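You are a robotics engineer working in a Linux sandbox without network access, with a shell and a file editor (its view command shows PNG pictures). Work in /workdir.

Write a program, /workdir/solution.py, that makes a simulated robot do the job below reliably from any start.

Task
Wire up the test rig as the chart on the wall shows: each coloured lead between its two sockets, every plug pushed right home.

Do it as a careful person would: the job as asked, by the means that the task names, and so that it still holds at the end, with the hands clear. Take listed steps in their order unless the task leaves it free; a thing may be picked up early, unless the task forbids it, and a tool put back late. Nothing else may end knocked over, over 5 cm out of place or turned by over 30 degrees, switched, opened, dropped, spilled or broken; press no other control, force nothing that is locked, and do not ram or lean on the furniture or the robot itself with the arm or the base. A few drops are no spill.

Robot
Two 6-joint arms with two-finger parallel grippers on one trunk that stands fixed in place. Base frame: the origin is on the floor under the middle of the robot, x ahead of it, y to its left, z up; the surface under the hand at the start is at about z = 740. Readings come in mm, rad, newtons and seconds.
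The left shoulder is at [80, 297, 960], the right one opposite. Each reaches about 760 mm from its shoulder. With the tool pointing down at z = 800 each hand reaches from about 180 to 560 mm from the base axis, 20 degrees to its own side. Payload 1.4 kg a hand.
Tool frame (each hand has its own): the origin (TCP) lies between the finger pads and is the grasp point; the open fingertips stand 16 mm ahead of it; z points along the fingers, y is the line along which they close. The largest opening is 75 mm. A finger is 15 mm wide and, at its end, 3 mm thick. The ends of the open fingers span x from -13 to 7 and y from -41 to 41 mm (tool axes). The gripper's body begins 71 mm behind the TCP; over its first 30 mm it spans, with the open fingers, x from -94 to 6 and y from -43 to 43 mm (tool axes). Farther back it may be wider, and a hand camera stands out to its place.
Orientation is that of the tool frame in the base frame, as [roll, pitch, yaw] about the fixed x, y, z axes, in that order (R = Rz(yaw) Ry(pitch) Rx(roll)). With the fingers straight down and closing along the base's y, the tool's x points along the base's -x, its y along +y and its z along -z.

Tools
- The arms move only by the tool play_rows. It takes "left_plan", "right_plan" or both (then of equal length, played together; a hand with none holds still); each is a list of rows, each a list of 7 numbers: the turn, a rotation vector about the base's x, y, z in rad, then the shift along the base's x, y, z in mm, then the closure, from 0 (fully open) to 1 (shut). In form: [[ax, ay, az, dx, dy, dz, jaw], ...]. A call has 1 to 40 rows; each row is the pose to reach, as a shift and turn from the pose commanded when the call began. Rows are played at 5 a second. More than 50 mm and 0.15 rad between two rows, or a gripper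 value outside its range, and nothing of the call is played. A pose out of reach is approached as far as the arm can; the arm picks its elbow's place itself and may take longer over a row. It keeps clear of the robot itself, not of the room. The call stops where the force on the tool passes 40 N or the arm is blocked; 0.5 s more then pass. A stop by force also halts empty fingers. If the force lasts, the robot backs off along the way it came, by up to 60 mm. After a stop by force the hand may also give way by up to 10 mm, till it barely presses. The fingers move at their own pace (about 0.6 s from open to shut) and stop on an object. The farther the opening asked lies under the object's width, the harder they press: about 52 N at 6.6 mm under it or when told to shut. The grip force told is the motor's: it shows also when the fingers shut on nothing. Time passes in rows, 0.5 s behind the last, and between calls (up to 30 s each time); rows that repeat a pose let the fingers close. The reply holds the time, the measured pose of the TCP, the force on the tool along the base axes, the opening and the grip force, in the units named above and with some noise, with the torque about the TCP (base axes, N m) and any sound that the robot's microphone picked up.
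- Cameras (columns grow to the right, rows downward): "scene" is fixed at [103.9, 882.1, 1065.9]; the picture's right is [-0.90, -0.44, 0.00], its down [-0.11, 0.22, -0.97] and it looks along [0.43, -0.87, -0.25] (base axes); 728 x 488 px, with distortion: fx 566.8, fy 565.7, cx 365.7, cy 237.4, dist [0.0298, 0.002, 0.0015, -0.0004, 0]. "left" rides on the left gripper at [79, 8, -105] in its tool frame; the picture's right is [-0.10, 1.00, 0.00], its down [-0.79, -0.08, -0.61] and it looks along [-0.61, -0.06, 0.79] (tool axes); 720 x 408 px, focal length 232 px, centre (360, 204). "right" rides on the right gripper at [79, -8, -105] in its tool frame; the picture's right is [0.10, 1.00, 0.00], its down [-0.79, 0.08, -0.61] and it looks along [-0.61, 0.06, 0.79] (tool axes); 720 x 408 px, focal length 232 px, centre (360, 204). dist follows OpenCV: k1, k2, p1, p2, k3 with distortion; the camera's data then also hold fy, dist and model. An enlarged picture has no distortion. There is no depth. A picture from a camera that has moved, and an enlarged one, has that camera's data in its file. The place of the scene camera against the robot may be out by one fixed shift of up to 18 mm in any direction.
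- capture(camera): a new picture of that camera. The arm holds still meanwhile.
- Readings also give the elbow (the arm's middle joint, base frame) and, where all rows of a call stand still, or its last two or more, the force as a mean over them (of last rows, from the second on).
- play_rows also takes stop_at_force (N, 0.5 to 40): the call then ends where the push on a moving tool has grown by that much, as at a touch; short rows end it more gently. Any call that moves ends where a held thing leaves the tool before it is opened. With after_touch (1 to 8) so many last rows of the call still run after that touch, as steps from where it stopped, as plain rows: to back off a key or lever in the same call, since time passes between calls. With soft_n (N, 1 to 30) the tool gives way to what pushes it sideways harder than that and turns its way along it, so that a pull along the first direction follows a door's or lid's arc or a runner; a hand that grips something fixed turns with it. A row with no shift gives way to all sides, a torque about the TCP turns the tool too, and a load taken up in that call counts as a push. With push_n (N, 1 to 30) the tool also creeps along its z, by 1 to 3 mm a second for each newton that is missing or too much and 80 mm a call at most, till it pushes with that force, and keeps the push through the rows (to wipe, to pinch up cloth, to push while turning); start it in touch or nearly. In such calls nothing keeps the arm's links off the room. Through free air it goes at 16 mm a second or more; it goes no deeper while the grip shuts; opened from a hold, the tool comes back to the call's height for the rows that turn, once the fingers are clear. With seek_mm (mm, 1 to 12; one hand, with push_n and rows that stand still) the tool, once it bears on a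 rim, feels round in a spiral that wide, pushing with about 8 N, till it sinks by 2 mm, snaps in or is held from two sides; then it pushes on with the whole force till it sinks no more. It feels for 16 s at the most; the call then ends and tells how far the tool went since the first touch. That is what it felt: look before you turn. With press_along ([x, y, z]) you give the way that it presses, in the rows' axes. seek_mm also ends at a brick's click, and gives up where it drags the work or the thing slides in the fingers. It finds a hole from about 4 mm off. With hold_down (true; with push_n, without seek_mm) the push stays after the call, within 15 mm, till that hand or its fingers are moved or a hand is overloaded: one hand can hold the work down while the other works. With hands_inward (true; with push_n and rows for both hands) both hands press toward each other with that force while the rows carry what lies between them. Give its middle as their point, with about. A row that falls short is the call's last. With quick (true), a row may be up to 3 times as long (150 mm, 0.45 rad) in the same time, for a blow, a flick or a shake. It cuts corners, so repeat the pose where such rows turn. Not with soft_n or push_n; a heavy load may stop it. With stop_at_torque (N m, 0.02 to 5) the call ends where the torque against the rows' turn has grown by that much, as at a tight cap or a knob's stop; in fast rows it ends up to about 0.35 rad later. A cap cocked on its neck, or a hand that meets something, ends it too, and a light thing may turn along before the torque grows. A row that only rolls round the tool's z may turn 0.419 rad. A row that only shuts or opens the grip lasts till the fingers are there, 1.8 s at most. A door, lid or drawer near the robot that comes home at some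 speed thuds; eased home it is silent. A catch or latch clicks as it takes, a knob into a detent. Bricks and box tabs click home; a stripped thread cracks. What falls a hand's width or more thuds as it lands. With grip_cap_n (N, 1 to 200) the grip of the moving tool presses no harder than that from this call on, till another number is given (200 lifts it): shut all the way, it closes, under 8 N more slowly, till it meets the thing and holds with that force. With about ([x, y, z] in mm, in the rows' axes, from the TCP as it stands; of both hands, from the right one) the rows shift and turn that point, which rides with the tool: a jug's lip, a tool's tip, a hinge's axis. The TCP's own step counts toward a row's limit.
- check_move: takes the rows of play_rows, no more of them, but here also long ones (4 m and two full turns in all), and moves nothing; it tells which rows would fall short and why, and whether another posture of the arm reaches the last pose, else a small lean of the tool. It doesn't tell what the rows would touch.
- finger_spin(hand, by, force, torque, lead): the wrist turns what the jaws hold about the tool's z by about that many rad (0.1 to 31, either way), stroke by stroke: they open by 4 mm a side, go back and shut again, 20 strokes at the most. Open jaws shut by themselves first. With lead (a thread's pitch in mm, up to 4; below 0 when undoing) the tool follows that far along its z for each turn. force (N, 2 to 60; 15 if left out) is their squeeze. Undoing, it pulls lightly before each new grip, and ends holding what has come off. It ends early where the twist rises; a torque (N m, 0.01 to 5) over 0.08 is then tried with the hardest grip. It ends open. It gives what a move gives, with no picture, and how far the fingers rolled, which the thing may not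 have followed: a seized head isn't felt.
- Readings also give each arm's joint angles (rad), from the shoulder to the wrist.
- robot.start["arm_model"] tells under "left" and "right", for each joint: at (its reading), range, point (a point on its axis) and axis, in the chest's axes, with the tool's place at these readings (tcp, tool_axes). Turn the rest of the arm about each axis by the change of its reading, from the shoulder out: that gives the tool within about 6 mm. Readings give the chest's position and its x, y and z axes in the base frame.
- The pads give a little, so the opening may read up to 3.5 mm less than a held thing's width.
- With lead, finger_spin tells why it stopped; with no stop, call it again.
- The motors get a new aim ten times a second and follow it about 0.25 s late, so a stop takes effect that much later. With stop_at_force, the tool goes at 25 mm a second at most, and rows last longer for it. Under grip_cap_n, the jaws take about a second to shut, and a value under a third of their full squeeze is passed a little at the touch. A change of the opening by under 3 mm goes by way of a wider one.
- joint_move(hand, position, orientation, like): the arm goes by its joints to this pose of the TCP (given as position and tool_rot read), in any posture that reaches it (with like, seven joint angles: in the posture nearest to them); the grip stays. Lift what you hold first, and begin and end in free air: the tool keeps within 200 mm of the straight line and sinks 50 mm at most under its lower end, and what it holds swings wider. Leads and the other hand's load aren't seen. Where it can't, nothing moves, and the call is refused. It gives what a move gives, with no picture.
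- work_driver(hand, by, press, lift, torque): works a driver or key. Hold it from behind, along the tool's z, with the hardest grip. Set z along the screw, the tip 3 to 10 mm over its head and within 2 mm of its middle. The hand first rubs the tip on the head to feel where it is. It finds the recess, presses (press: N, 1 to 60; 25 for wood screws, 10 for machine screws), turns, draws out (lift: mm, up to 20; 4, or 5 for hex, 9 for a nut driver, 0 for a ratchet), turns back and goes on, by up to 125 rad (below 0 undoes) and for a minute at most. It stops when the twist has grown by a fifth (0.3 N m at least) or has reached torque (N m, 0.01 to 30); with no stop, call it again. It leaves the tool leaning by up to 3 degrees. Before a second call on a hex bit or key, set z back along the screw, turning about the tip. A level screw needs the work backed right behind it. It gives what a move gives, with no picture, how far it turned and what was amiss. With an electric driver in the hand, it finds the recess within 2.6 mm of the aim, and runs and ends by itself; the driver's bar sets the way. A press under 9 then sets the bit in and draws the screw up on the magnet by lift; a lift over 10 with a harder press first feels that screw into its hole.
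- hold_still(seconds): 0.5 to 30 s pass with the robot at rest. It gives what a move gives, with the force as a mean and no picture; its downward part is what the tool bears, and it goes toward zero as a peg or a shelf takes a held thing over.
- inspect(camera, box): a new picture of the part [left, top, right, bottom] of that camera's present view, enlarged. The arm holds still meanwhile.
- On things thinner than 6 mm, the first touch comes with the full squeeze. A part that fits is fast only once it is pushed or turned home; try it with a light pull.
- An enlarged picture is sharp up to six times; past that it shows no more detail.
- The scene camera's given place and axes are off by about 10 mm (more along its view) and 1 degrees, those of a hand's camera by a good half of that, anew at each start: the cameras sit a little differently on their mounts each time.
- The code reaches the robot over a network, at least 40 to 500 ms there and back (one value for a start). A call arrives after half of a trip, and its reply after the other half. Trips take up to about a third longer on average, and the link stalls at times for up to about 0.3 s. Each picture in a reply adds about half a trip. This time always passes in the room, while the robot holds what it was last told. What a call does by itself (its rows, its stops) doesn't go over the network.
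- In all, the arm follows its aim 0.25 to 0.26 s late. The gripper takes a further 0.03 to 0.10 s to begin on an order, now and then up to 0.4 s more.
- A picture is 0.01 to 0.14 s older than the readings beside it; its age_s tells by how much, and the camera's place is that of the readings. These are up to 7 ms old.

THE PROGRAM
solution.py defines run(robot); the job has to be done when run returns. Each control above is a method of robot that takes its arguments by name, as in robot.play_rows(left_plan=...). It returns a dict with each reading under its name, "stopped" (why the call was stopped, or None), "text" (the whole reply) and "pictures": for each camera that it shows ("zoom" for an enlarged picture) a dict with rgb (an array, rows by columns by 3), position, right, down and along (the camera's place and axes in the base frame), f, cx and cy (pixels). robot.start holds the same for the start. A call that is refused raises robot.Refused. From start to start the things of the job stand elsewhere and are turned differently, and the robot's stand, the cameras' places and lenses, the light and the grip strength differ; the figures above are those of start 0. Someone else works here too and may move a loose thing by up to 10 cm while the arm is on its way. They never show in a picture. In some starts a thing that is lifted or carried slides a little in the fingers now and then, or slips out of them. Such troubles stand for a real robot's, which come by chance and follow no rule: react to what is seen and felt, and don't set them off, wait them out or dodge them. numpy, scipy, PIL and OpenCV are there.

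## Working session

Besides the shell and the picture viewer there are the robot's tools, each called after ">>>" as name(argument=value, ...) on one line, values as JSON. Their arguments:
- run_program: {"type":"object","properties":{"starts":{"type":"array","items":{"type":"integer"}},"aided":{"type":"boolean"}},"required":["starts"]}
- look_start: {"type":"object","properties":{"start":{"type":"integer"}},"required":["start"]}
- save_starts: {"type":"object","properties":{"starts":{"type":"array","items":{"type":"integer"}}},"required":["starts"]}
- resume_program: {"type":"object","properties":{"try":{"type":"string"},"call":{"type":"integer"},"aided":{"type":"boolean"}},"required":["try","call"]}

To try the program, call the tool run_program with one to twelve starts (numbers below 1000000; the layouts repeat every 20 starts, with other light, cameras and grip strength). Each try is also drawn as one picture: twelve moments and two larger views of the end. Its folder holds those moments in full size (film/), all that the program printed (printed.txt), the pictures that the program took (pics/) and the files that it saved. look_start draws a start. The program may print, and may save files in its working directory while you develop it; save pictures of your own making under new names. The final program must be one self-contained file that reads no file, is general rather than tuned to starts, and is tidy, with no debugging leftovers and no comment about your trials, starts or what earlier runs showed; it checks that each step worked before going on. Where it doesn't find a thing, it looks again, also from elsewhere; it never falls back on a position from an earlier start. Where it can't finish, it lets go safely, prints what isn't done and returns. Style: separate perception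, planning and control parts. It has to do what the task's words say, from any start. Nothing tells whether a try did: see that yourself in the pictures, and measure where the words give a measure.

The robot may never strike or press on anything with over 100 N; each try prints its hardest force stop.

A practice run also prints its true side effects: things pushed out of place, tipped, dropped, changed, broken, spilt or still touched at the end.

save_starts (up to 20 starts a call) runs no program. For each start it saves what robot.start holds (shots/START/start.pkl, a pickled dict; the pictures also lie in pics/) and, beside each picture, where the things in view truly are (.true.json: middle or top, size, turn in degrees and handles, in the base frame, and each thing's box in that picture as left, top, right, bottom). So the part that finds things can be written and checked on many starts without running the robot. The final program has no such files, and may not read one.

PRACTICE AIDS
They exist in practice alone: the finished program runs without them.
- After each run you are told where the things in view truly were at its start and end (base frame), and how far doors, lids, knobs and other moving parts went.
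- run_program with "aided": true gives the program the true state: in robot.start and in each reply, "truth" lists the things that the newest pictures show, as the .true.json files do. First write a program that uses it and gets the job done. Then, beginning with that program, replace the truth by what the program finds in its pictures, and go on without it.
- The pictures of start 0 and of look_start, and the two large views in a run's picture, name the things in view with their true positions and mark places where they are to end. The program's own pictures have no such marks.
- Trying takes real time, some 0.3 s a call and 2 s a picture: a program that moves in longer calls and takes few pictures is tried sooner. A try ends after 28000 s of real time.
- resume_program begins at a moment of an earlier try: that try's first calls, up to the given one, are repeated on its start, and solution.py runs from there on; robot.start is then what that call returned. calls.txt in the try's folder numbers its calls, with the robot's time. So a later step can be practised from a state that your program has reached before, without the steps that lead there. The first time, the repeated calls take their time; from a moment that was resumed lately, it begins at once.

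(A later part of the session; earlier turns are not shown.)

```bash
cd /workdir && cat src/k_job.py src/m_job.py
```

```text
# ----------------------------------------------------------------------------------------------
# Control: getting to know the place
# ----------------------------------------------------------------------------------------------

def calibrate_camera(arm):
    """Find how the hand's camera sits on its mount, from the fingertips before unlike backgrounds."""
    views = []
    for x, y, z, tilt in ((300, 280, 950, 0), (400, 240, 930, 55), (330, 200, 930, -5), (380, 330, 980, 70),
                          (300, 380, 900, 10)):
        arm.move(arm.from_base(hand_pose((x, y * arm.outward, z), 0, np.radians(tilt))), opening=FULL_OPENING)
        view = arm.snap((240, 130, 480, 266))
        view.camera, view.hidden[:] = arm.calibration.given_mount, False
        views.append(view)
        marks = fingertip_marks(views) if len(views) > 1 else None
        if marks:
            arm.calibration.take_fingertips(view, marks)
            return
    raise Trouble(f"the {arm.side} camera does not show its fingertips")


def locate(arm, view, panel, keep=True):
    """Put a picture's camera right by the print on the rig. Returns whether that worked."""
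    expected = view.camera
    for reach in (15.0, 3.0):
        marks = panel.marks(view, reach)
        if len(marks.points) < 8:
            view.camera = expected
            return False
        arm.calibration.take_rig(view, marks, keep and reach < 5)
    return True


def locate_by_shape(arm, view, panel):
    """Fit a picture's camera to the rings and edges; if they fit, remember the print."""
    arm.calibration.take_rig(view, ring_marks(view), keep=False)
    rings = ring_marks(view)
    marks = rings + edge_marks(view)
    arm.calibration.take_rig(view, marks, keep=False)
    shown = np.isfinite(view.sample(view.project(SOCKETS[:, None] + np.outer((-14, 0, 14), Y)))).all((1, 2)).sum()
    if (np.abs(rings.misses(view)) < 3).sum() / 2 < max(5, 0.75 * shown):
        return False
    arm.calibration.take_rig(view, marks)
    panel.learn(view)
    return True


def find_rig(arm, panel, middle):
    """Find the rig, looking first from before this y of the base frame."""
    calibration = arm.calibration
    for x, aside, z, tilt in ((370, 0, 890, 32), (350, -80, 870, 36), (330, 70, 900, 30), (400, -40, 850, 38)):
        arm.move(arm.from_base(hand_pose((x, middle + aside * arm.outward, z), 0, np.radians(tilt))))
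        view, state = arm.snap(), calibration.state.copy()
        view.camera = calibration.rig() @ view.camera
        marks = find_socket_row(view)
        if marks:
            calibration.state[1] = np.median(view.hit(marks.pixels, 0, state[0])[:, 1] - marks.points[:, 1])
            calibration.take_rig(view, marks, keep=False)
            if locate_by_shape(arm, view, panel):
                return
        calibration.state = state
    raise Trouble(f"the {arm.side} camera does not find the rig")


def survey(arm, panel, middle):
    """Calibrate an arm on the rig, and learn the print on its half from close by."""
    calibrate_camera(arm)
    find_rig(arm, panel, middle)
    for y, z in ((170, 110), (0, 80)) if arm.outward > 0 else ((-340, 110), (-200, 80)):
        arm.move(within_reach(arm, hand_pose((-90, y, z), 0, np.radians(36))))
        view = arm.snap()
        locate(arm, view, panel, keep=False)
        locate_by_shape(arm, view, panel)


# ----------------------------------------------------------------------------------------------
# Control: the job
# ----------------------------------------------------------------------------------------------

@dataclass
class Load:
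    """A plug in the hand: as it lay before, and its frame in the tool's."""
    plug: Plug
    held: np.ndarray


def attempt(step):
    try:
        step()
    except Trouble as trouble:
        print(trouble)


class Job:
    HOME_GAP = 2.3                               # a plug that looks farther out is pushed again
    MOST_SETBACKS = 80                           # tries in vain, after which the job is given up
    SWELL = np.array([0.3, 0.6, 0.8, 0.95, 1, 1, 1, 0.6, 0.2, 0, 0])      # a push's force, row by row
    FEELERS = [(0, 0), (0, 2), (0, -2), (2, 0), (-2, 0), (0, 4), (0, -4), (2, 2.5), (-2, 2.5), (0, 6)]

    def __init__(self, robot):
        self.arms = [Arm(robot, side) for side in ("left", "right")]
        self.busy = None                         # the one arm that is over the bench
        self.load, self.setbacks = None, 0
        self.panel, self.bench = Panel(), Bench()
        self.wiring = {}                         # colour -> its two sockets
        self.plugged = set()                     # the sockets that have their plugs

    def open_sockets(self, colour):
        return [socket for socket in self.wiring[colour] if socket not in self.plugged]

    def loops(self):
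        return [pair for colour, pair in self.wiring.items() if not self.open_sockets(colour)]

    # -- getting about --

    def travel(self, arm, goal):
        """Go to a goal by way of a height that clears all leads. Empty fingers close, to catch none."""
        self.use(arm)
        here = arm.tool
        step = difference(goal, here)
        near = np.linalg.norm(step[:2]) < 40 and np.linalg.norm(step[3:]) < 0.7
        ways = [] if near else [at_height(end, TRAVEL_HEIGHT) for end in (here, goal) if end[2, 3] < TRAVEL_HEIGHT]
        arm.move(*ways, goal, opening=None if self.load else IDLE_OPENING)

    def park(self, arm):
        rest = arm.from_base(hand_pose((330, 500 * arm.outward, 970), 0, np.radians(15)))
        arm.move(at_height(arm.tool, max(arm.tool[2, 3], 180)), rest)

    def use(self, arm):
        if self.busy not in (None, arm):
            self.park(self.busy)
        self.busy = arm

    def arm_for(self, place):
        return min(self.arms, key=lambda arm: strain(arm, place) - 120 * (arm is self.busy))

    # -- looking --

    def look(self, arm):
        view = arm.snap()
        locate(arm, view, self.panel)
        return view

    def look_down(self, arm, position, colours):
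        """Look at the bench under the hand, for the loose plugs of these colours."""
        self.travel(arm, within_reach(arm, hand_pose(position, 0, np.radians(8))))
        self.bench.note(self.look(arm), {colour: len(self.open_sockets(colour)) for colour in colours})

    def overview(self, y, colours, x=-140.0):
        self.look_down(self.arm_for((x, y, 0)), (x, y, 190), colours)

    def search(self, colour):
        """Look over the bench until a loose plug of this colour is found."""
        here = self.busy.tool[1, 3]
        for x in (-140, -250, -60):
            for y in sorted((230, 60, -110, -280, -450), key=lambda y: abs(y - here)):
                self.overview(y, [colour], x)
                if self.bench.lying[colour]:
                    return
        self.bench.doubts[colour].clear()
        raise Trouble(f"no loose {colour} plug is to be seen")

    def read_wiring(self, arm):
        for x, y, z, tilt in ((-70, -40, 350, 70), (-120, 0, 370, 72), (-60, -80, 330, 78)):
            self.travel(arm, within_reach(arm, hand_pose((x, y, z), 0, np.radians(tilt))))
            wiring = read_chart(arm.zoom([(140, 230, 350), (140, -380, 350)], 360))
            if wiring:
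                self.wiring = wiring
                return
        raise Trouble("the chart can't be read")

    def examine(self, arm, plug):
        """Look at a plug from above and from the side. Returns it as it really lies, or None."""
        colour = plug.colour
        self.look_down(arm, (min(plug.place[0] + 10, -40), plug.place[1], TRAVEL_HEIGHT), [colour])
        near = [seen for seen in self.bench.lying[colour] if seen is not plug and plug.distance(seen.place) < 60]
        if near:
            plug = min(near, key=lambda seen: plug.distance(seen.place))
            views = [arm.zoom(plug.place, 200)]
            self.travel(arm, side_view(arm, plug))
            self.look(arm)
            views.append(arm.zoom([plug.place, plug.place + 35 * unit(views[0].eye - plug.place)], 260))
            frame, share = plug_in_space([(view, likeness(view)[colour]) for view in views], plug.frame)
            seated = any(np.linalg.norm((frame - in_socket(socket))[:3, 3]) < 15 for socket in self.plugged)
            if share > 0.42 and not seated:
                return Plug(colour, frame, plug.score)
        self.bench.doubt(plug)
        return None

    def inspect(self, colour, socket):
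        """Look at a socket from above: how far its plug is from home, or None if it has none."""
        arm = self.arm_for(SOCKETS[socket])
        goal = within_reach(arm, hand_pose((-45, SOCKETS[socket, 1], TRAVEL_HEIGHT), 0, np.radians(18)))
        self.travel(arm, goal)
        bench = bench_colour(self.look(arm))
        view = arm.zoom(in_socket(socket)[:3, 3], 180)
        gap, roll, clearness = seated_plug(view, socket)
        share = colour_share(view, likeness(view, bench)[colour], in_socket(socket, gap, roll))
        return gap if clearness > 0.45 and share > 0.3 else None

    # -- handling a plug --

    def hover(self, arm, goal, opening):
        """Come down with closed fingers, which part any leads in the way, and open them above a goal."""
        self.travel(arm, shifted(goal, (HOVER_HEIGHT + 15) * Z))
        arm.settle(shifted(goal, HOVER_HEIGHT * Z), -Z, FINGERTIP * Z, 1.5)
        arm.grip(opening)

    def sink(self, arm, goal):
        """Go straight down to a goal's height, and press on a little if the hand stays short of it."""
        for beyond in (0.0, 3.0):
            arm.move(at_height(arm.tool, goal[2, 3] + 0.3 - beyond), pace=5, touching=True)
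            if arm.tool[2, 3] < goal[2, 3] + 5:
                return

    def straddle(self, arm, plug, hold, opening):
        """Bring the fingers down on either side of a plug. Returns its frame in the tool's, or None."""
        self.hover(arm, plug.frame @ hold, opening)
        view = self.look(arm)
        frame = slid_to_fit(view, likeness(view)[plug.colour], plug.frame, Y, np.arange(-4, 6.1, 2))
        room = opening / 2 - BODY[1]
        if abs(apply(inverse(frame) @ arm.tool, FINGERTIP * Z)[1]) > 0.4 * room:
            arm.settle(shifted(frame @ hold, HOVER_HEIGHT * Z), -Z, FINGERTIP * Z, 0.3 * room)
        self.sink(arm, frame @ hold)
        held = centred(inverse(arm.tool) @ frame)
        along, _, above = (inverse(held) - hold)[:3, 3]
        if -5 < along < 8 and above < 6:
            return held
        arm.move(shifted(arm.tool, HOVER_HEIGHT * Z), pace=10, touching=True)
        return None

    def pick(self, arm, plug, hold):
        """Grasp a plug. Returns the opening at which the fingers stopped; `load` tells if they have it."""
        for opening in (PICK_OPENING, TIGHT_OPENING):
            held = self.straddle(arm, plug, hold, opening)
            if held is not None:
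                arm.grip(0)
                if PLUG_WIDTHS[0] < arm.opening < PLUG_WIDTHS[1]:
                    self.load = Load(plug, held)
                break
        width = arm.opening
        if not self.load:
            self.release(arm)
        return width

    def draw_out(self, plug):
        """Pinch a plug's cable lightly, and draw the plug away from what keeps the fingers off it."""
        arm, goal, pull = cable_hold(self.arms, plug, self.bench, self.plugged)
        self.hover(arm, goal, TIGHT_OPENING - 2)
        self.sink(arm, goal)
        arm.grip(IDLE_OPENING)
        arm.move(shifted(arm.tool, pull + 5 * Z), pace=10, touching=True)
        self.release(arm)

    def release(self, arm):
        """Open the fingers and lift them off the plug; no cable may stay between them."""
        arm.grip(max(RELEASE_OPENING, arm.opening + 4))
        self.load = None
        across = arm.tool[:3, 1]
        low = shifted(arm.tool, 16 * unit(Z - across * across[2]))
        for opening, higher in ((45, 0), (65, 25), (65, 55)):
            arm.move(low, pace=10, touching=True)
            arm.move(at_height(low, max(low[2, 3] + 20, TRAVEL_HEIGHT - 10) + higher), pace=20, opening=opening)
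            arm.grip(IDLE_OPENING)
            if arm.squeeze < 3:
                return
        arm.grip(FULL_OPENING)
        raise Trouble("a lead keeps hanging between the fingers")

    def check_load(self, arm):
        if arm.opening < PLUG_WIDTHS[0]:
            raise Trouble(f"the {self.load.plug.colour} plug slipped out of the fingers")

    def lay_down(self, arm, spot):
        goal = spot @ inverse(self.load.held)
        self.travel(arm, shifted(goal, 15 * Z))
        self.check_load(arm)
        arm.move(shifted(goal, 0.5 * Z), pace=5, touching=True)
        colour = self.load.plug.colour
        self.bench.lying[colour].insert(0, Plug(colour, spot))
        self.release(arm)

    def insert(self, arm, socket):
        """Bring the plug in the hand to a socket, feel for the hole and push it home."""
        expected = self.load.held
        seat = seat_for(arm, socket, inverse(expected), self.plugged)
        if seat is None:
            raise Trouble(f"the {arm.side} arm does not reach {SOCKET_NAMES[socket]} with this hold")
        self.travel(arm, shifted(seat, -(PIN_LENGTH + 20) * X) @ inverse(expected))
        self.check_load(arm)
        arm.approach(shifted(seat, -(PIN_LENGTH + 10) * X) @ inverse(expected), X)
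        self.look(arm)
        frame = arm.tool @ expected
        seen = inverse(arm.tool) @ held_plug(arm.zoom(frame[:3, 3], 160), frame)
        agree = np.linalg.norm(apply(seen, PIN_TIP) - apply(expected, PIN_TIP)) < 2
        longer = 0.0                             # how much farther than thought the pin stands out
        for (across, upward), held in itertools.product(self.FEELERS, [seen] if agree else [seen, expected]):
            held = held @ pose(position=X * longer)
            depth = self.feel(arm, seat @ pose(position=(0, across, upward)) @ inverse(held), apply(held, PIN_TIP))
            if depth > 4.0:
                depth = self.push_home(arm, apply(held, PIN_TIP))
                if arm.heard_snap or depth > 11.0:
                    self.plugged.add(socket)
                    self.release(arm)
                    return
            self.check_load(arm)
            longer -= 0.6 * min(depth, 3.0)
        raise Trouble(f"the {self.load.plug.colour} plug does not find {SOCKET_NAMES[socket]}")

    def feel(self, arm, home, tip):
        """Push the pin gently toward the tool pose `home`. Returns how deep its tip got."""
        self.back_off(arm, tip, 3.0)
        arm.settle(shifted(home, -(PIN_LENGTH + 4) * X), X, tip, 0.8)
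        way = 6.0 - apply(arm.tool, tip)[0]
        shares, forces = [0.15, 0.3, 0.45, 0.6, 0.75, 0.9, 1, 1, 1, 1, 1], [0, 0, 0, 2, 4, 6, 8, 8, 8, 4, 0]
        arm.push([shifted(arm.tool, share * way * X) for share in shares], forces, tip)
        if np.linalg.norm((apply(arm.tool, tip) - apply(home, tip))[1:]) > 8:
            raise Trouble(f"the {self.load.plug.colour} plug swerves off its way")
        return apply(arm.tool, tip)[0]

    def back_off(self, arm, tip, gap):
        """Draw the pin straight back until its tip is that far before the sockets."""
        way = apply(arm.tool, tip)[0] + gap
        if way > 1:
            arm.move(shifted(arm.tool, -min(way, 30) * X), pace=8, touching=True)

    def push_home(self, arm, tip):
        """Push harder and harder until the plug snaps in. Returns how deep its tip got."""
        arm.heard_snap = False
        for force in (18.0, 24.0, 30.0):
            rest = max(0.0, PIN_LENGTH - apply(arm.tool, tip)[0])
            arm.push([shifted(arm.tool, X * rest * min(1, k / 5)) for k in range(1, 12)], force * self.SWELL, tip)
            if arm.heard_snap:
                break
        return apply(arm.tool, tip)[0]

    def pull_out(self, arm, tip):
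        """Pull harder and harder until the plug leaves its socket. Returns whether it did."""
        for force in (12.0, 20.0, 28.0):
            arm.push([shifted(arm.tool, -X * min(k, 6)) for k in range(11)], -force * self.SWELL, tip)
            if apply(arm.tool, tip)[0] < 4:
                self.back_off(arm, tip, 15.0)
                return True
        return False

    def take_seated(self, colour, socket, gap):
        """Grasp the plug in a socket. Returns the arm; `load` tells if it has the plug."""
        hold = grasp(TILTS[0])
        for arm in sorted(self.arms, key=lambda arm: strain(arm, SOCKETS[socket])):
            seat = seat_for(arm, socket, hold, self.plugged)
            if seat is not None:
                if self.pick(arm, Plug(colour, shifted(seat, -gap * X)), hold) < PLUG_WIDTHS[0]:
                    self.plugged.discard(socket)
                return arm
        raise Trouble(f"no arm reaches the plug in {SOCKET_NAMES[socket]}")

    def put_back(self, arm):
        """Lay the plug in the hand on a free spot near where it came from."""
        y, held = self.load.plug.place[1], self.load.held
        self.back_off(arm, apply(held, PIN_TIP), 15.0)
        for spot in free_spots(arm, y, y, self.loops(), self.bench):
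            if can_pick(arm, spot, inverse(held), self.plugged):
                self.lay_down(arm, spot)
                return

    def recover(self):
        """After a trouble: put down what the hand holds, and get clear."""
        arm = self.busy
        for _ in range(2):
            if self.load and arm.opening > PLUG_WIDTHS[0]:
                attempt(lambda: self.put_back(arm))
        if not arm.command_known and arm.tool[0, 3] < -100:
            attempt(lambda: arm.move(shifted(arm.tool, 25 * (X + Z)), touching=True))
        if self.load or arm.tool[2, 3] < 60 or not arm.command_known:
            attempt(lambda: self.release(arm))

    # -- the steps of the job --

    def persist(self, step, patience):
        """Repeat a step until it tells that it is done. A try in vain costs one patience, a trouble two."""
        while patience > 0 and self.setbacks < self.MOST_SETBACKS:
            try:
                if step():
                    return True
            except Trouble as trouble:
                print(trouble)
                self.recover()
                patience -= 1
            patience -= 1
            self.setbacks += 1
        return False

    def fetch(self, plug, plan):
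        """Examine a plug and run the errand that `plan` has for it. Returns whether that was done."""
        errand = plan(plug)
        plug = self.examine(errand.arm if errand else self.arm_for(plug.place), plug)
        if plug is None:
            return False
        errand = plan(plug)
        if errand is None:
            self.bench.doubt(plug)
        elif self.pick(errand.arm, plug, errand.hold) < PLUG_WIDTHS[0]:
            self.bench.doubt(plug)
            raise Trouble(f"the fingers missed the {plug.colour} plug")
        if not self.load:
            self.draw_out(plug)
            return False
        self.bench.forget(plug)
        self.bench.doubts[plug.colour].clear()
        if errand.socket is None:
            self.lay_down(errand.arm, errand.spot)
        else:
            self.insert(errand.arm, errand.socket)
            if not errand.arm.heard_snap:
                self.persist(lambda: self.make_sure(plug.colour, errand.socket), 4)
        return True

    def lay_end(self, colour, side, y, tolerance, loops):
        """Lay a lead's plug on one side (1 left, -1 right) near y, beside these loops. Returns whether it lies so."""
        if not self.bench.lying[colour]:
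            self.search(colour)
        plug = max(self.bench.lying[colour], key=lambda plug: side * plug.place[1])
        if abs(plug.place[1] - y) < tolerance and clearance(plug.place[1], loops) >= LOOP_MARGIN:
            return True
        laid = self.fetch(plug, lambda plug: laying_errand(self.arms, plug, y, loops, self.bench, self.plugged))
        self.look_down(self.busy, (-110, (2 * y + plug.place[1]) / 3, 160), [colour])
        return laid

    def lay_aside(self, colour, y, loops):
        """Lay a lead around this y, the nearer plug first so that its cable does not cross."""
        way = 1 if y > self.places(colour).mean() else -1
        for tolerance, side in itertools.product((35.0, np.inf), (way, -way)):
            self.persist(lambda: self.lay_end(colour, side, y + side * Schedule.PLUGS[1], tolerance, loops), 5)

    def advance(self, colour, wary):
        """Bring one of a lead's plugs to a socket or nearer to it. Returns whether that was done.

        wary: leave a second plug alone if it hangs in the air, since other leads hold it there.
        """
        sockets = self.open_sockets(colour)
        if not sockets:
            return True
        if not self.bench.lying[colour]:
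            self.search(colour)
        chosen, socket = first_end(self.bench.lying[colour], sockets)

        def plan(plug):
            if wary and len(sockets) == 1 and plug.place[2] > 16:
                raise Trouble(f"the {colour} plug hangs among other leads")
            return socket_errand(self.arms, plug, socket, self.loops(), self.bench, self.plugged)

        return self.fetch(chosen, plan)

    def lift_out(self, colour):
        """Unplug a lead's one seated plug, lift the lead clear of any that it is caught in, and plug it in again."""
        if len(self.open_sockets(colour)) != 1:
            return True
        socket, other = sorted(self.wiring[colour], key=lambda socket: socket not in self.plugged)
        arm = self.take_seated(colour, socket, 0.0)
        if not self.load:
            return False
        if not self.pull_out(arm, apply(self.load.held, PIN_TIP)):
            self.release(arm)
            return False
        self.plugged.discard(socket)
        spot, way = lifting_way(arm, *SOCKETS[[socket, other], 1], self.loops(), self.bench)
        self.bench.lying[colour] = [Plug(colour, spot)]
        self.bench.doubts[colour].clear()
        arm.move(at_height(arm.tool, TRAVEL_HEIGHT), way[0], pace=25, touching=True)
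        arm.move(*way[1:], pace=15)
        self.insert(arm, socket)
        return True

    def wire(self, colour):
        """Bring both plugs of a lead to their sockets."""
        wary = True
        for _ in range(8):
            if not self.persist(lambda: self.advance(colour, wary), 3):
                self.persist(lambda: self.lift_out(colour), 2)
                wary = not wary

    def make_sure(self, colour, socket):
        """Look whether a socket's plug is home; if it stands out, push it in again."""
        gap = self.inspect(colour, socket)
        if gap is None:
            self.plugged.discard(socket)
        if gap is None or gap < self.HOME_GAP:
            return True
        arm = self.take_seated(colour, socket, gap)
        if self.load:
            self.push_home(arm, apply(self.load.held, PIN_TIP))
            self.release(arm)
        return socket not in self.plugged

    def places(self, colour):
        """The ys of a lead's loose plugs, or a guess."""
        return np.array([plug.place[1] for plug in self.bench.lying[colour]] or [SOCKETS[self.wiring[colour], 1].mean()])

    def schedule(self, colours):
        lying = {colour: self.places(colour) for colour in colours}
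        return Schedule(self.wiring, lying, inverse(self.busy.calibration.rig())[1, 3])

    def next_lead(self, left):
        """Clear the place for the next of the leads that are left, and wire it. Returns its colour."""
        attempt(lambda: self.overview(SOCKETS[self.wiring[self.schedule(left).order[0]], 1].mean(), left))
        schedule = self.schedule(left)
        colour = schedule.order[0]
        for other, y in schedule.first_moves():
            loops = self.loops() + [self.wiring[c] for c in schedule.order[:schedule.order.index(other)]]
            self.lay_aside(other, y, loops)
        self.wire(colour)
        return colour

    def prepare(self):
        """Calibrate both arms, read the chart and see where the leads lie."""
        left, right = self.arms
        self.use(left)
        survey(left, self.panel, 210)
        self.park(right)
        self.read_wiring(left)
        self.look_down(left, (-140, 120, 190), COLOURS)
        self.use(right)
        survey(right, self.panel, min(-90, apply(left.calibration.rig(), (0, -220, 0))[1]))
        self.look_down(right, (-140, -260, 190), COLOURS)
        return True

    def check_all(self):
        """Make sure of every plug. Returns the sockets whose plugs could not be seen to be home."""
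        colours = {socket: colour for colour, pair in self.wiring.items() for socket in pair}
        sure = {socket for socket in sorted(self.plugged, reverse=self.busy.outward < 0)
                if self.persist(lambda: self.make_sure(colours[socket], socket), 5)}
        return sorted(set(colours) - (sure & self.plugged))

    def wire_all(self):
        """Returns the sockets that are left without their plug pushed home."""
        for _ in range(3):
            left = [colour for colour in COLOURS if self.open_sockets(colour)]
            while left:
                left.remove(self.next_lead(left))
            missing = self.check_all()
            if not missing:
                break
        return missing

    def run(self):
        if not self.persist(self.prepare, 6):
            print("Not done: no lead is wired, as the rig or its chart could not be made out.")
        elif missing := self.wire_all():
            print("Not done: no plug is seen to be home in", ", ".join(SOCKET_NAMES[socket] for socket in missing))
        else:
            print("All leads are wired.")
        self.setbacks = 0
        self.persist(lambda: self.park(self.busy) or True, 4)


def run(robot):
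    Job(robot).run()
```

```bash
cd /workdir && cat src/a_base.py src/g_plan.py && cat dev.py
```

```text
"""Wire up the test rig as the chart on the wall shows.

Lengths are in mm. Unless a name says otherwise, places are in the rig frame: its origin lies on
the bench under the driver's middle socket, x points into the boxes, y to the left and z up.
"""
import copy
import itertools
from dataclasses import dataclass

import cv2
import numpy as np
from scipy import ndimage
from scipy.optimize import least_squares
from scipy.spatial.transform import Rotation

# ----------------------------------------------------------------------------------------------
# The shapes of things
# ----------------------------------------------------------------------------------------------

# name: (middle y, width, top z, sockets from left to right)
BOXES = {
    "SUPPLY": (190.0, 102.0, 127.0, ("+12V", "0V", "+5V")),
    "DRIVER": (0.0, 248.0, 71.0, ("GND", "VIN", "AUX", "M2", "M1", "RET", "OUT")),
    "MOTOR": (-180.0, 75.0, 71.0, ("A", "B")),
    "END STOP": (-274.0, 75.0, 71.0, ("C", "NC")),
    "MAGNET": (-368.0, 75.0, 71.0, ("X", "Y")),
}
SOCKET_PITCH, SOCKET_HEIGHT, RING_RADIUS = 32.0, 42.0, 7.0
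SOCKET_NAMES = [f"{box} {label}" for box, spec in BOXES.items() for label in spec[3]]
SOCKETS = np.array([[0.0, middle + SOCKET_PITCH * ((len(labels) - 1) / 2 - i), SOCKET_HEIGHT]
                    for middle, _, _, labels in BOXES.values() for i in range(len(labels))])
EDGE_DEPTH = 1.0                                 # the rounded edges lie this far behind the rings
FOOT = 2.0                                       # the boxes stand this far above the bench
BENCH_Z = 740.0                                  # in the base frame
X, Y, Z = np.eye(3)


class Trouble(Exception):
    """A step did not work."""


# ----------------------------------------------------------------------------------------------
# Geometry
# ----------------------------------------------------------------------------------------------

def pose(rotation=np.eye(3), position=(0, 0, 0)):
    matrix = np.eye(4)
    matrix[:3, :3], matrix[:3, 3] = rotation, position
    return matrix


def turn(vector):
    return cv2.Rodrigues(np.asarray(vector, float))[0]


def turn_vector(rotation):
    return Rotation.from_matrix(rotation).as_rotvec()


def inverse(matrix):
    return pose(matrix[:3, :3].T, -matrix[:3, :3].T @ matrix[:3, 3])


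def apply(matrix, points):
    return np.asarray(points, float) @ matrix[:3, :3].T + matrix[:3, 3]


def nudged(matrix, step):
    """The pose shifted by step[:3] and turned about its own origin by step[3:]."""
    return pose(turn(step[3:]) @ matrix[:3, :3], matrix[:3, 3] + step[:3])


def shifted(matrix, shift):
    return pose(matrix[:3, :3], matrix[:3, 3] + shift)


def difference(goal, start):
    """The step for which nudged(start, step) is goal."""
    return np.r_[goal[:3, 3] - start[:3, 3], turn_vector(goal[:3, :3] @ start[:3, :3].T)]


def unit(vector):
    return vector / np.maximum(np.linalg.norm(vector, axis=-1, keepdims=True), 1e-9)


def wrap(angle):
    return (angle + np.pi) % (2 * np.pi) - np.pi


# ----------------------------------------------------------------------------------------------
# Planning: poses and holds
# ----------------------------------------------------------------------------------------------

FINGERS_DOWN = np.diag([-1.0, 1.0, -1.0])
TILTS = np.radians([40.0, 32.0, 24.0])           # the fingers lean forward, so the palm clears the boxes
IDLE_OPENING, TIGHT_OPENING, RELEASE_OPENING, PICK_OPENING = 3.0, 16.0, 20.0, 24.0
PLUG_WIDTHS = 9.0, 12.8                          # what the opening may read with a plug in the grip
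HOVER_HEIGHT, TRAVEL_HEIGHT = 21.0, 115.0        # above a grasp; above the bench
PIN_TIP = X * (BODY[0] + PIN_LENGTH)
CAMERA_HOUSING = [(x, y, z) for x in (60, 105) for y in (-30, 30) for z in (-90, -130)]


def hand_pose(position, yaw, tilt):
    """A tool pose whose fingers point down, tilted forward and then turned about the vertical."""
    return pose(turn(Z * yaw) @ turn(-Y * tilt) @ FINGERS_DOWN, position)


def at_height(matrix, height):
    return shifted(matrix, Z * (height - matrix[2, 3]))


def grasp(tilt, reverse=False):
    """The tool's pose in a plug's frame, with the fingertips level with the plug's underside."""
    back = 7.0 + FINGERTIP[2] * np.sin(tilt)
    height = FINGERTIP[2] * np.cos(tilt) + FINGERTIP[0] * abs(np.sin(tilt)) + 0.8 - BODY[2]
    return level_frame((0, 0, 0), np.pi * reverse) @ hand_pose((-back, 0, height), 0, tilt)


def hand_points(opening):
    corners = [np.array(part, float) for part in finger_parts(opening) + [PALM, CAMERA_HOUSING]]
    return np.concatenate([((2 * part + part[:, None]) / 3).reshape(-1, 3) for part in corners])


def clear_of_rig(tool, plugged=(), opening=PICK_OPENING):
    """Whether the hand keeps clear of the bench, the boxes with their knobs and these sockets' plugs."""
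    x, y, z = apply(tool, hand_points(opening)).T
    hits = z < -3
    for middle, width, top, _ in BOXES.values():
        hits |= (np.abs(y - middle) < width / 2 + 5) & (((x > -5) & (z < top + 5)) | ((x > 10) & (z < 110)))
    for socket in plugged:
        hits |= (x > -30) & (np.abs(y - SOCKETS[socket, 1]) < 7) & (np.abs(z - SOCKET_HEIGHT) < 7)
    return not hits.any()


def within_reach(arm, goal):
    """The goal, moved toward the arm's own side and away from its shoulder as far as need be."""
    for shift in sorted(itertools.product(range(0, 121, 30), range(0, 400, 20)), key=np.linalg.norm):
        moved = shifted(goal, [shift[0], shift[1] * arm.outward, 0])
        if arm.reaches(moved) and clear_of_rig(moved):
            return moved
    raise Trouble(f"the {arm.side} arm does not get near {goal[:3, 3].round()}")


def side_view(arm, plug):
    """A tool pose from which the camera sees a plug's flank, and the rig behind it."""
    x, y, _ = plug.place

    def worth(goal):
        sight = unit((plug.place - (goal @ arm.calibration.mount())[:3, 3]) * [1, 1, 0])
        return abs(sight @ plug.frame[:3, 1]) - 0.002 * abs(goal[1, 3] - y)

    return max((within_reach(arm, hand_pose((min(x - 10, -60), y + aside, 90), 0, np.radians(25)))
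                for aside in (-90, -50, 0, 50, 90)), key=worth)


def can_pick(arm, frame, hold, plugged):
    tool = frame @ hold
    return clear_of_rig(tool, plugged) and arm.reaches(tool, at_height(tool, TRAVEL_HEIGHT))


def seat_for(arm, socket, hold, plugged):
    """The frame in which an arm can push a plug home, or None. Rolling the plug lengthens its reach."""
    for spare, roll in itertools.product((25.0, 0.0), np.radians([0, 10, 20, 30])):
        seat = in_socket(socket, 0.0, -arm.outward * roll)
        tool = seat @ hold
        beyond = shifted(tool, -spare * arm.outward * Y)
        if (clear_of_rig(tool, set(plugged) - {socket}, RELEASE_OPENING)
                and arm.reaches(shifted(beyond, 10 * X), at_height(shifted(beyond, -30 * X), TRAVEL_HEIGHT))):
            return seat
    return None


def strain(arm, place):
    """How far an arm has to reach across, to prefer the nearer arm."""
    return np.maximum(0.0, 100.0 - arm.outward * apply(arm.calibration.rig(), place)[..., 1])


# ----------------------------------------------------------------------------------------------
# Planning: errands
# ----------------------------------------------------------------------------------------------

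LEAD_LENGTH = 450.0
LOOP_MARGIN = 25.0                               # a plug has to lie this far beside a finished lead


@dataclass
class Errand:
    """An arm takes a plug with a hold and brings it to a socket, or else to a spot on the bench."""
    arm: object
    hold: np.ndarray
    socket: int = None
    spot: np.ndarray = None


def clearance(y, loops):
    """How far this y lies beside the loops that hang between these pairs of sockets."""
    gaps = [np.maximum(SOCKETS[pair, 1].min() - y, y - SOCKETS[pair, 1].max()) for pair in loops]
    return np.min(gaps + [np.full(np.shape(y), np.inf)], axis=0)


def first_end(plugs, sockets):
    """Which plug to bring to which socket: it should draw its cable out, not cross it or pull it taut."""
    middle = np.mean([plug.place[1] for plug in plugs])

    def cost(pair):
        way = SOCKETS[pair[1], 1] - pair[0].place[1]
        away = way * (np.sign(pair[0].place[1] - middle) or np.sign(way))
        return max(80 - away, away - 180, 0) + 0.1 * abs(way)

    return min(itertools.product(plugs, sockets), key=cost)


def direct_errand(arms, frame, socket, plugged):
    """How one arm can bring a plug to the socket, or None."""
    for hold in map(grasp, TILTS):
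        able = [arm for arm in arms
                if can_pick(arm, frame, hold, plugged) and seat_for(arm, socket, hold, plugged) is not None]
        if able:
            arm = min(able, key=lambda arm: strain(arm, frame[:3, 3]) + strain(arm, SOCKETS[socket]))
            return Errand(arm, hold, socket)
    return None


def free_spots(arm, start, y, loops, bench):
    """Frames on the bench near this y for a plug that an arm brings from the y `start`, the best first."""
    spots = np.array([level_frame((x, y + aside, BODY[2]), yaw) for x in np.arange(-80, -201, -20)
                      for aside in np.arange(-300, 301, 10) for yaw in np.radians([0, -25, 25, -50, 50, -90, 90])
                      if y + aside < BENCH.origin[1] - 35])
    xs, ys, yaws = spots[:, 0, 3], spots[:, 1, 3], np.arctan2(spots[:, 1, 0], spots[:, 0, 0])
    trailing = np.clip((ys - start) / 400, -0.5, 0.5)
    costs = (500 * bench.clutter(spots) + 40 * np.abs(yaws - trailing) + np.abs(ys - y) + 0.3 * np.abs(xs + 100)
             + 10 * np.clip(LOOP_MARGIN + 6 - clearance(ys, loops), 0, 30)
             + 3 * np.maximum(strain(arm, spots[:, :3, 3]) - 220, 0))
    return spots[np.argsort(costs)]


def laying_errand(arms, plug, y, loops, bench, plugged, serves=lambda spot: True):
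    """How an arm can lay a plug down on a free spot near this y that serves the purpose, or None."""
    holds = [grasp(tilt, reverse) for reverse in (False, True) for tilt in np.radians([40, 25, 10, -5])]
    takes = [(arm, hold) for hold in holds
             for arm in sorted(arms, key=lambda arm: strain(arm, plug.place) + strain(arm, Y * y))
             if can_pick(arm, plug.frame, hold, plugged)]
    second_best = None
    for arm, hold in takes[:3]:
        for spot in free_spots(arm, plug.place[1], y, loops, bench)[:250]:
            if can_pick(arm, spot, hold, plugged):
                if serves(spot):
                    return Errand(arm, hold, spot=spot)
                second_best = second_best or Errand(arm, hold, spot=spot)
    return second_best


def lifting_way(arm, start, y, loops, bench):
    """How to lift a lead clear by its plug at the y `start`, and lower its other plug near this y.

    Returns the spot for that plug and the tool's poses: the highest, at touching down, and drawing back.
    """
    for spot in free_spots(arm, start, y, loops, bench):
        x, y, _ = spot[:3, 3]
        way = [hand_pose((x + 100, y, LEAD_LENGTH + above), 0, np.radians(85)) for above in (90, 0)]
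        if arm.reaches(*way):
            return spot, way + [within_reach(arm, hand_pose((x - 70, (y + start) / 2, 230), 0, TILTS[0]))]
    raise Trouble(f"the {arm.side} arm can't lift the lead")


def cable_hold(arms, plug, bench, plugged):
    """For a plug that can't be grasped: an arm, its tool pose on the cable and a pull to a freer place."""
    flat = level_frame((*plug.place[:2], BODY[2]), plug.yaw)
    left, right = (bench.clutter(flat[None], range(-30, 15, 3), side * np.arange(10, 28, 2)) for side in (1, -1))
    pull = 45 * unit(flat[:3, 1] * (1 if left < right else -1) - X * (0.7 if plug.place[0] > -100 else 0))
    spots = np.array([flat @ pose(position=-X * back) for back in (18, 26, 34)])
    crowding = bench.clutter(spots, range(-10, 2, 2), (-12, -10, -8, 8, 10, 12)) + [0, 0.03, 0.1]
    for spot, reverse, tilt, arm in itertools.product(
            spots[np.argsort(crowding)], (False, True), np.radians([25, 10, -5]),
            sorted(arms, key=lambda arm: strain(arm, plug.place))):
        if all(can_pick(arm, end, grasp(tilt, reverse), plugged) for end in (spot, shifted(spot, pull))):
            return arm, spot @ grasp(tilt, reverse), pull
    raise Trouble(f"no arm can take the {plug.colour} plug")


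def socket_errand(arms, plug, socket, loops, bench, plugged):
    """The next errand on a plug's way to its socket, or None."""
    def direct(frame):
        return direct_errand(arms, frame, socket, plugged)

    return direct(plug.frame) or laying_errand(arms, plug, SOCKETS[socket, 1], loops, bench, plugged, direct)


# ----------------------------------------------------------------------------------------------
# Planning: the order of the leads
# ----------------------------------------------------------------------------------------------

class Schedule:
    """An order of work in which no finished lead comes to hang over plugs that are still to be taken.

    Leads that would be in the way are laid aside first. Only the places along the bench count here.
    """

    BERTHS = np.arange(-520.0, 296.0, 5.0)       # where the middle of a lead may be laid
    PLUGS = np.array([-21.0, 21.0])              # its plugs then lie to either side
    PICK_REACH, PUSH_REACH = 115.0, 170.0        # how far an arm works beyond the robot's middle

    def __init__(self, wiring, lying, robot_y):
        """lying: the plugs' ys for each lead that is left to do."""
        self.wiring, self.lying, self.robot_y = wiring, lying, robot_y
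        self.middles = {colour: np.mean(ys) for colour, ys in lying.items()}
        self.homes = {colour: SOCKETS[pair, 1].mean() for colour, pair in wiring.items()}
        self.finished = [colour for colour in wiring if colour not in lying]
        self.shade = {colour: clearance(self.BERTHS, [pair]) < LOOP_MARGIN + self.PLUGS[1] + 3
                      for colour, pair in wiring.items()}
        self.cost = np.inf
        for order in itertools.permutations(lying):
            self.consider(order)

    def drag(self, start, end):
        """The cost of carrying a plug so far that it drags the other one after it."""
        return np.abs(end - start) / 1000 + (np.maximum(np.abs(end - start) - 180, 0) / 80) ** 2

    def one_arm(self, start, end, reach):
        start, end = start - self.robot_y, end - self.robot_y
        return ((start > -self.PICK_REACH) & (end > -reach)) | ((start < self.PICK_REACH) & (end < reach))

    def wiring_cost(self, colour, y, shaded):
        """A hand-over by way of the bench costs more where finished leads hang over it."""
        ends = SOCKETS[self.wiring[colour], 1]
        room = (~shaded & (np.abs(self.BERTHS - self.robot_y) < self.PICK_REACH)).any()
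        return (np.minimum(*(self.drag(y, end) for end in ends))
                + sum(~self.one_arm(y, end, self.PUSH_REACH) for end in ends) * (1.2 if room else 5.0))

    @staticmethod
    def crossings(start, end, ys):
        """The cost of carrying a lead over the loose leads at these ys, which it may take along."""
        return sum(0.9 * ((start - y) * (end - y) < 0) for y in ys)

    def consider(self, order):
        """Play an order through, and keep it if it is the best so far."""
        shades = np.cumsum([np.zeros(len(self.BERTHS))] + [self.shade[c] for c in self.finished + list(order)], 0)
        shaded = dict(zip(order, shades[len(self.finished):] > 0))
        ys, middles, cost, moves = dict(self.lying), dict(self.middles), 0.0, {}
        for i, colour in enumerate(order):
            in_way = [c for c in order[i + 1:] if clearance(ys[c], [self.wiring[colour]]).min() < LOOP_MARGIN]
            staying = [middles[c] for c in order[i:] if c not in in_way]
            for other in in_way:
                start = middles[other]
                neighbours = np.concatenate([ys[c] for c in order[i:] if c != other])
                barred = (shaded[other] | ~self.one_arm(start, self.BERTHS, self.PICK_REACH)
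                          | (np.abs(self.BERTHS - neighbours[:, None]) < self.PLUGS[1] + 30).any(0))
                now = np.where(barred, np.inf, 2 + self.drag(start, self.BERTHS)
                               + self.crossings(start, self.BERTHS, staying))
                later = self.wiring_cost(other, self.BERTHS, shaded[other]) + sum(
                    self.crossings(middles[c], self.homes[c], [self.BERTHS]) for c in order[i:order.index(other)])
                best = np.argmin(now + later)
                cost += min(now[best], 12.0)
                if now[best] < 12:
                    middles[other] = moves.setdefault(colour, {})[other] = self.BERTHS[best]
                    ys[other] = middles[other] + self.PLUGS
            cost += (self.wiring_cost(colour, middles[colour], shaded[colour])
                     + self.crossings(middles[colour], self.homes[colour], [middles[c] for c in order[i + 1:]]))
            if cost >= self.cost:
                return
        self.cost, self.order, self.moves = cost, order, moves

    def first_moves(self):
        """The leads to lay aside before the first is wired, and their ys. The foremost on its way goes first."""
        def behind(move):
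            start = self.middles[move[0]]
            return start * np.sign(start - move[1])

        return sorted(self.moves.get(self.order[0], {}).items(), key=behind)


"""development wrapper: logs a trace, saves views and checkpoints"""
import sys,time,pickle,traceback,functools,io
sys.path.insert(0,'/workdir')
import numpy as np, main
from main import *
from devlib import Log,keep,restore
np.set_printoptions(precision=1,suppress=True,linewidth=200)
class Dev:
    def __init__(s,robot,offset=0):
        s.robot=Log(robot);s.robot.n=offset;s.views=[];s.stack=[];s.f=open('trace.txt','w');s.ck=0;s.t0=time.time();s.npic=0
        d=s
        def wrap_(cls,name,after=None,before=None,show=True):
            f=getattr(cls,name)
            @functools.wraps(f)
            def g(*a,**k):
                d.stack.append(name)
                if before: before(*a,**k)
                try: r=f(*a,**k)
                except Trouble as e:
                    if not getattr(e,'said',0): d.say('TROUBLE',e);e.said=1
                    raise
                finally: d.stack.pop()
                if after: after(r,*a,**k)
                return r
            setattr(cls,name,g)
        s.wrap=wrap_
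        def snapped(v,arm,box=None):
            d.views.append(dict(n=d.robot.n,view=v,stack=tuple(d.stack),side=arm.side,zoom=box is not None,arm=arm,tool=arm.tool,opening=arm.opening,info=dict(d.info),truth=d.robot.last.get('truth'),k=d.npic,rig=arm.calibration.rig(),mount=arm.calibration.mount()));d.npic+=1
            for e in d.views[-5:-4]: e['view']=d.slim(e['view'])
        s.info={};s.limit=offset+1200
        wrap_(Arm,'snap',snapped)
        def played(r,arm,*a,**k):
            if d.robot.n>d.limit: raise RuntimeError('call limit')
            if not r: d.say('STOP',d.stack[-2:],(d.robot.last['stopped'] or d.robot.last['text'])[:110])
            snd=[l for l in d.robot.last['text'].split('\n') if 'heard' in l.lower() and l.strip()!='heard: snap']
            if snd: d.say('SOUND',snd)
        wrap_(Arm,'play',played)
        def rel(arm,point): return apply(arm.tool,point)-[0,SOCKETS[d.info['socket'],1],42]
        def pushed(r,arm,poses,forces,point): d.say(' push %.0f'%max(forces,key=abs),d.pre,'->',rel(arm,point),'w',arm.opening,'SNAP' if 'snap' in d.robot.last['text'] else '')
        def prepush(arm,poses,forces,point): d.pre=rel(arm,point)
        wrap_(Arm,'push',pushed,prepush)
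        def moved(r,arm,goal,way):
            if d.stack[-1:]==['settle']: d.res.append(round(float(np.linalg.norm(np.cross(difference(goal,arm.tool)[:3],way))),1))
        d.res=[]
        wrap_(Arm,'approach',moved)
        def settled(r,*a,**k):
            if len(d.res)>1: d.say('  settle',d.res)
            d.res=[]
        wrap_(Arm,'settle',settled)
        def desc(f): return '(%.0f %.0f %.1f) yaw %.0f pitch %.0f'%(*f[:3,3],np.degrees(np.arctan2(f[1,0],f[0,0])),np.degrees(np.arcsin(f[2,0])))
        def preex(job,arm,plug): d.info=dict(colour=plug.colour)
        wrap_(Job,'examine',lambda r,job,arm,plug:r is None and d.say('EXAMINE none',plug.colour,desc(plug.frame),[desc(p.frame) for p in job.bench.lying[plug.colour]]),preex)
        def spaced(r,views,flat): d.info['fit']=r;d.views[-1]['info']['fit']=r;d.views[-3]['info']['fit']=r;d.views[-1]['info']['flat']=flat;d.share=r[1]
        wrap_(main,'plug_in_space',spaced);d.share=0
        def picked(r,job,arm,plug,hold):
            if not job.load: return d.say('BLOCKED',plug.colour,desc(plug.frame),'share %.2f'%d.share,'w',r,d.aside)
            d.info['held']=job.load.held;d.say('PICK',arm.side,plug.colour,desc(plug.frame),'share %.2f'%d.share,'held',(difference(job.load.held,inverse(hold))*[1,1,1,57,57,57])[[0,2,4]],'w',arm.opening,d.aside)
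        def straddled(r,job,arm,plug,hold,opening):
            if r is None or opening<20: d.say('STRADDLE',opening,'fail' if r is None else 'ok',d.aside,d.sunk)
        def sunk(r,job,arm,goal): d.sunk='sunk %s'%difference(arm.tool,goal)[:3];d.aside+=' end %.1f'%apply(inverse(goal)@arm.tool,FINGERTIP*Z)[1]
        d.aside='';wrap_(Job,'sink',sunk);wrap_(Job,'straddle',straddled)
        wrap_(Job,'pick',picked);wrap_(Job,'draw_out',lambda r,job,plug:d.say('DRAWN',plug.colour,desc(plug.frame)))
        wrap_(Arm,'grip',lambda r,arm,o:o==IDLE_OPENING and d.stack[-1:]!=['draw_out'] and arm.squeeze>=1 and d.say('PINCH',arm.opening,arm.squeeze))
        wrap_(Job,'lift_out',None,lambda job,c:len(job.open_sockets(c))==1 and (d.say('LIFT',c),d.info.update(socket=[k for k in job.wiring[c] if k in job.plugged][0])))
        wrap_(main,'lifting_way',lambda r,*a:d.say(' way',desc(r[0]),[w[:3,3] for w in r[1]]))
        wrap_(Job,'insert',None,lambda job,arm,socket:d.info.update(socket=socket))
        wrap_(Job,'inspect',lambda r,job,c,s:d.say('INSPECT',s,'gap %.1f roll %.0f q %.2f c %.2f'%(d.seat[0],np.degrees(d.seat[1]),d.seat[2],d.cs)),lambda job,c,s:d.info.update(socket=s))
        wrap_(main,'colour_share',lambda r,*a:setattr(d,'cs',r))
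        def behind(r,v,like,frame,axis,*a):
            if axis[1]: d.views[-1]['info'].update(plug=frame,behind=r);d.aside='aside %.1f hand %.1f'%((inverse(frame)@r)[1,3],apply(inverse(r)@d.views[-1]['arm'].tool,FINGERTIP*Z)[1])
        wrap_(main,'slid_to_fit',behind)
        wrap_(main,'seated_plug',lambda r,*a:setattr(d,'seat',r))
        wrap_(main,'held_plug',lambda r,v,f:d.say(' INSERT',d.info['socket'],'roll %.0f'%np.degrees(np.arcsin(f[2,1])),'seen dz %.1f pitch %.0f'%(apply(inverse(f)@r,PIN_TIP)[2],np.degrees(np.arcsin((inverse(f)@r)[2,0])))))
        wrap_(Job,'lay_down',lambda r,job,arm,spot:d.say(' LAID',desc(spot)))
        def keep_(job,name):
            class P(pickle.Pickler):
                def persistent_id(s,o): return 'robot' if o is d.robot else None
            job.__dict__.pop("prepare",None)
            with open(name+'.ck','wb') as f: P(f).dump(job)
        wrap_(Job,'next_lead',None,lambda job,left:(keep_(job,f'ck{d.robot.n}'),setattr(d,'nsch',0)))
        wrap_(Job,'check_all',None,lambda job:keep_(job,f'ck{d.robot.n}'))
        def sched(S,job,colours):
            d.nsch+=1
            if d.nsch==2: d.say('PLAN %.1f'%S.cost,' '.join((str({k:int(v) for k,v in S.moves[c].items()}) if c in S.moves else '')+c for c in S.order),{c[:3]:[int(y) for y in v] for c,v in S.lying.items()})
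        wrap_(Job,'schedule',sched)
        wrap_(Job,'prepare',lambda r,job:d.say('RIG',job.arms[0].calibration.state[:4]*[1,1,1,57],job.arms[1].calibration.state[:4]*[1,1,1,57]))
        for n in 'overview read_wiring look look_down push_home search feel'.split():
            wrap_(Job,n)
        for n in ('locate','locate_by_shape'):
            wrap_(main,n,lambda r,*a,n=n,**k:r or d.say(' ',n,'FAILED',d.stack[-2:]))
    def slim(s,v):
        return dict(camera=v.camera,lens=v.lens,hidden=np.packbits(v.hidden)) if not isinstance(v,dict) else v
    def say(s,*a): print(s.robot.n,'%.0fs'%s.robot.last['time_s'],*a,file=s.f,flush=True)
    def finish(s):
        for e in s.views: e['view']=s.slim(e['view']);e.pop('arm')
        pickle.dump(s.views,open('views.pkl','wb'));s.robot.save();s.say('END real %.0f'%(time.time()-s.t0))
def resync(job,run,call):
    L=pickle.load(open(run+'/log.pkl','rb'))
    for arm in job.arms:
        side=arm.side
        def tool(r): return pose(Rotation.from_euler('xyz',r[side+'_tool_rot']).as_matrix(),r[side+'_position'])
        cmd=tool(L[0]['r'])
        for e in L[1:call+1]:
            p=e['kw'].get(side+'_plan')
            if p: cmd=tool(e['r']) if e['r']['stopped'] else nudged(cmd,np.roll(p[-1][:6],3));job.busy=arm;arm.jaw=p[-1][6]
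        arm.command=cmd;arm.read(arm.robot.start)
    job.bench.doubts={c:[] for c in COLOURS}
def go(robot,body=None,ck=None,offset=0):
    d=Dev(robot,offset)
    try:
        job=Job(d.robot) if ck is None else restore(ck,d.robot)
        if ck: job.prepare=lambda:None;job.setbacks=0
        body(job,d) if body else job.run()
    except Exception: d.say(traceback.format_exc());print(traceback.format_exc()[-600:])
    finally: d.finish()
```

```bash
cd /workdir && for s in 117 139; do echo == $s; n=$(grep -n "LIFT" runs/024_start$s/trace.txt | head -1 | cut -d: -f1); grep -c LIFT runs/024_start$s/trace.txt; grep -n "TROUBLE\|STOP" runs/024_start$s/trace.txt | head -8 | cut -c1-200; done
```

```text
== 117
1
76:460 952s STOP ['settle', 'approach'] stopped in row 10 (left hand): the arm was blocked; the commanded pose is now the measured one
77:460 952s TROUBLE the left arm was stopped on its way
78:461 954s STOP ['next_lead'] stopped in row 4 (left hand): the arm was blocked; the commanded pose is now the measured one
79:462 957s STOP ['next_lead'] stopped in row 5 (left hand): the arm was blocked; the commanded pose is now the measured one
94:518 1105s STOP ['overview', 'look_down'] time_s: 1104.8
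98:518 1105s TROUBLE the left arm was stopped on its way
100:519 1106s STOP ['examine', 'look_down'] time_s: 1105.8
104:519 1106s TROUBLE the left arm was stopped on its way
== 139
5
84:474 858s STOP ['push_home', 'push'] stopped in row 10 (left hand): the arm was blocked; the commanded pose is now the measured one
86:475 860s STOP ['push_home', 'push'] stopped in row 9 (left hand): the arm was blocked; the commanded pose is now the measured one
90:486 888s TROUBLE something holds the left hand back
91:488 891s STOP ['next_lead', 'lay_down'] stopped in row 4 (left hand): the force on the tool passed its limit at 51 N (the readings are from after the 
92:488 891s TROUBLE the left arm was stopped on its way
147:701 1291s TROUBLE the green plug swerves off its way
192:830 1594s TROUBLE the green plug does not find MOTOR B
227:951 1828s STOP ['settle', 'approach'] stopped in row 11 (left hand): the arm was blocked; the commanded pose is now the measured one
```

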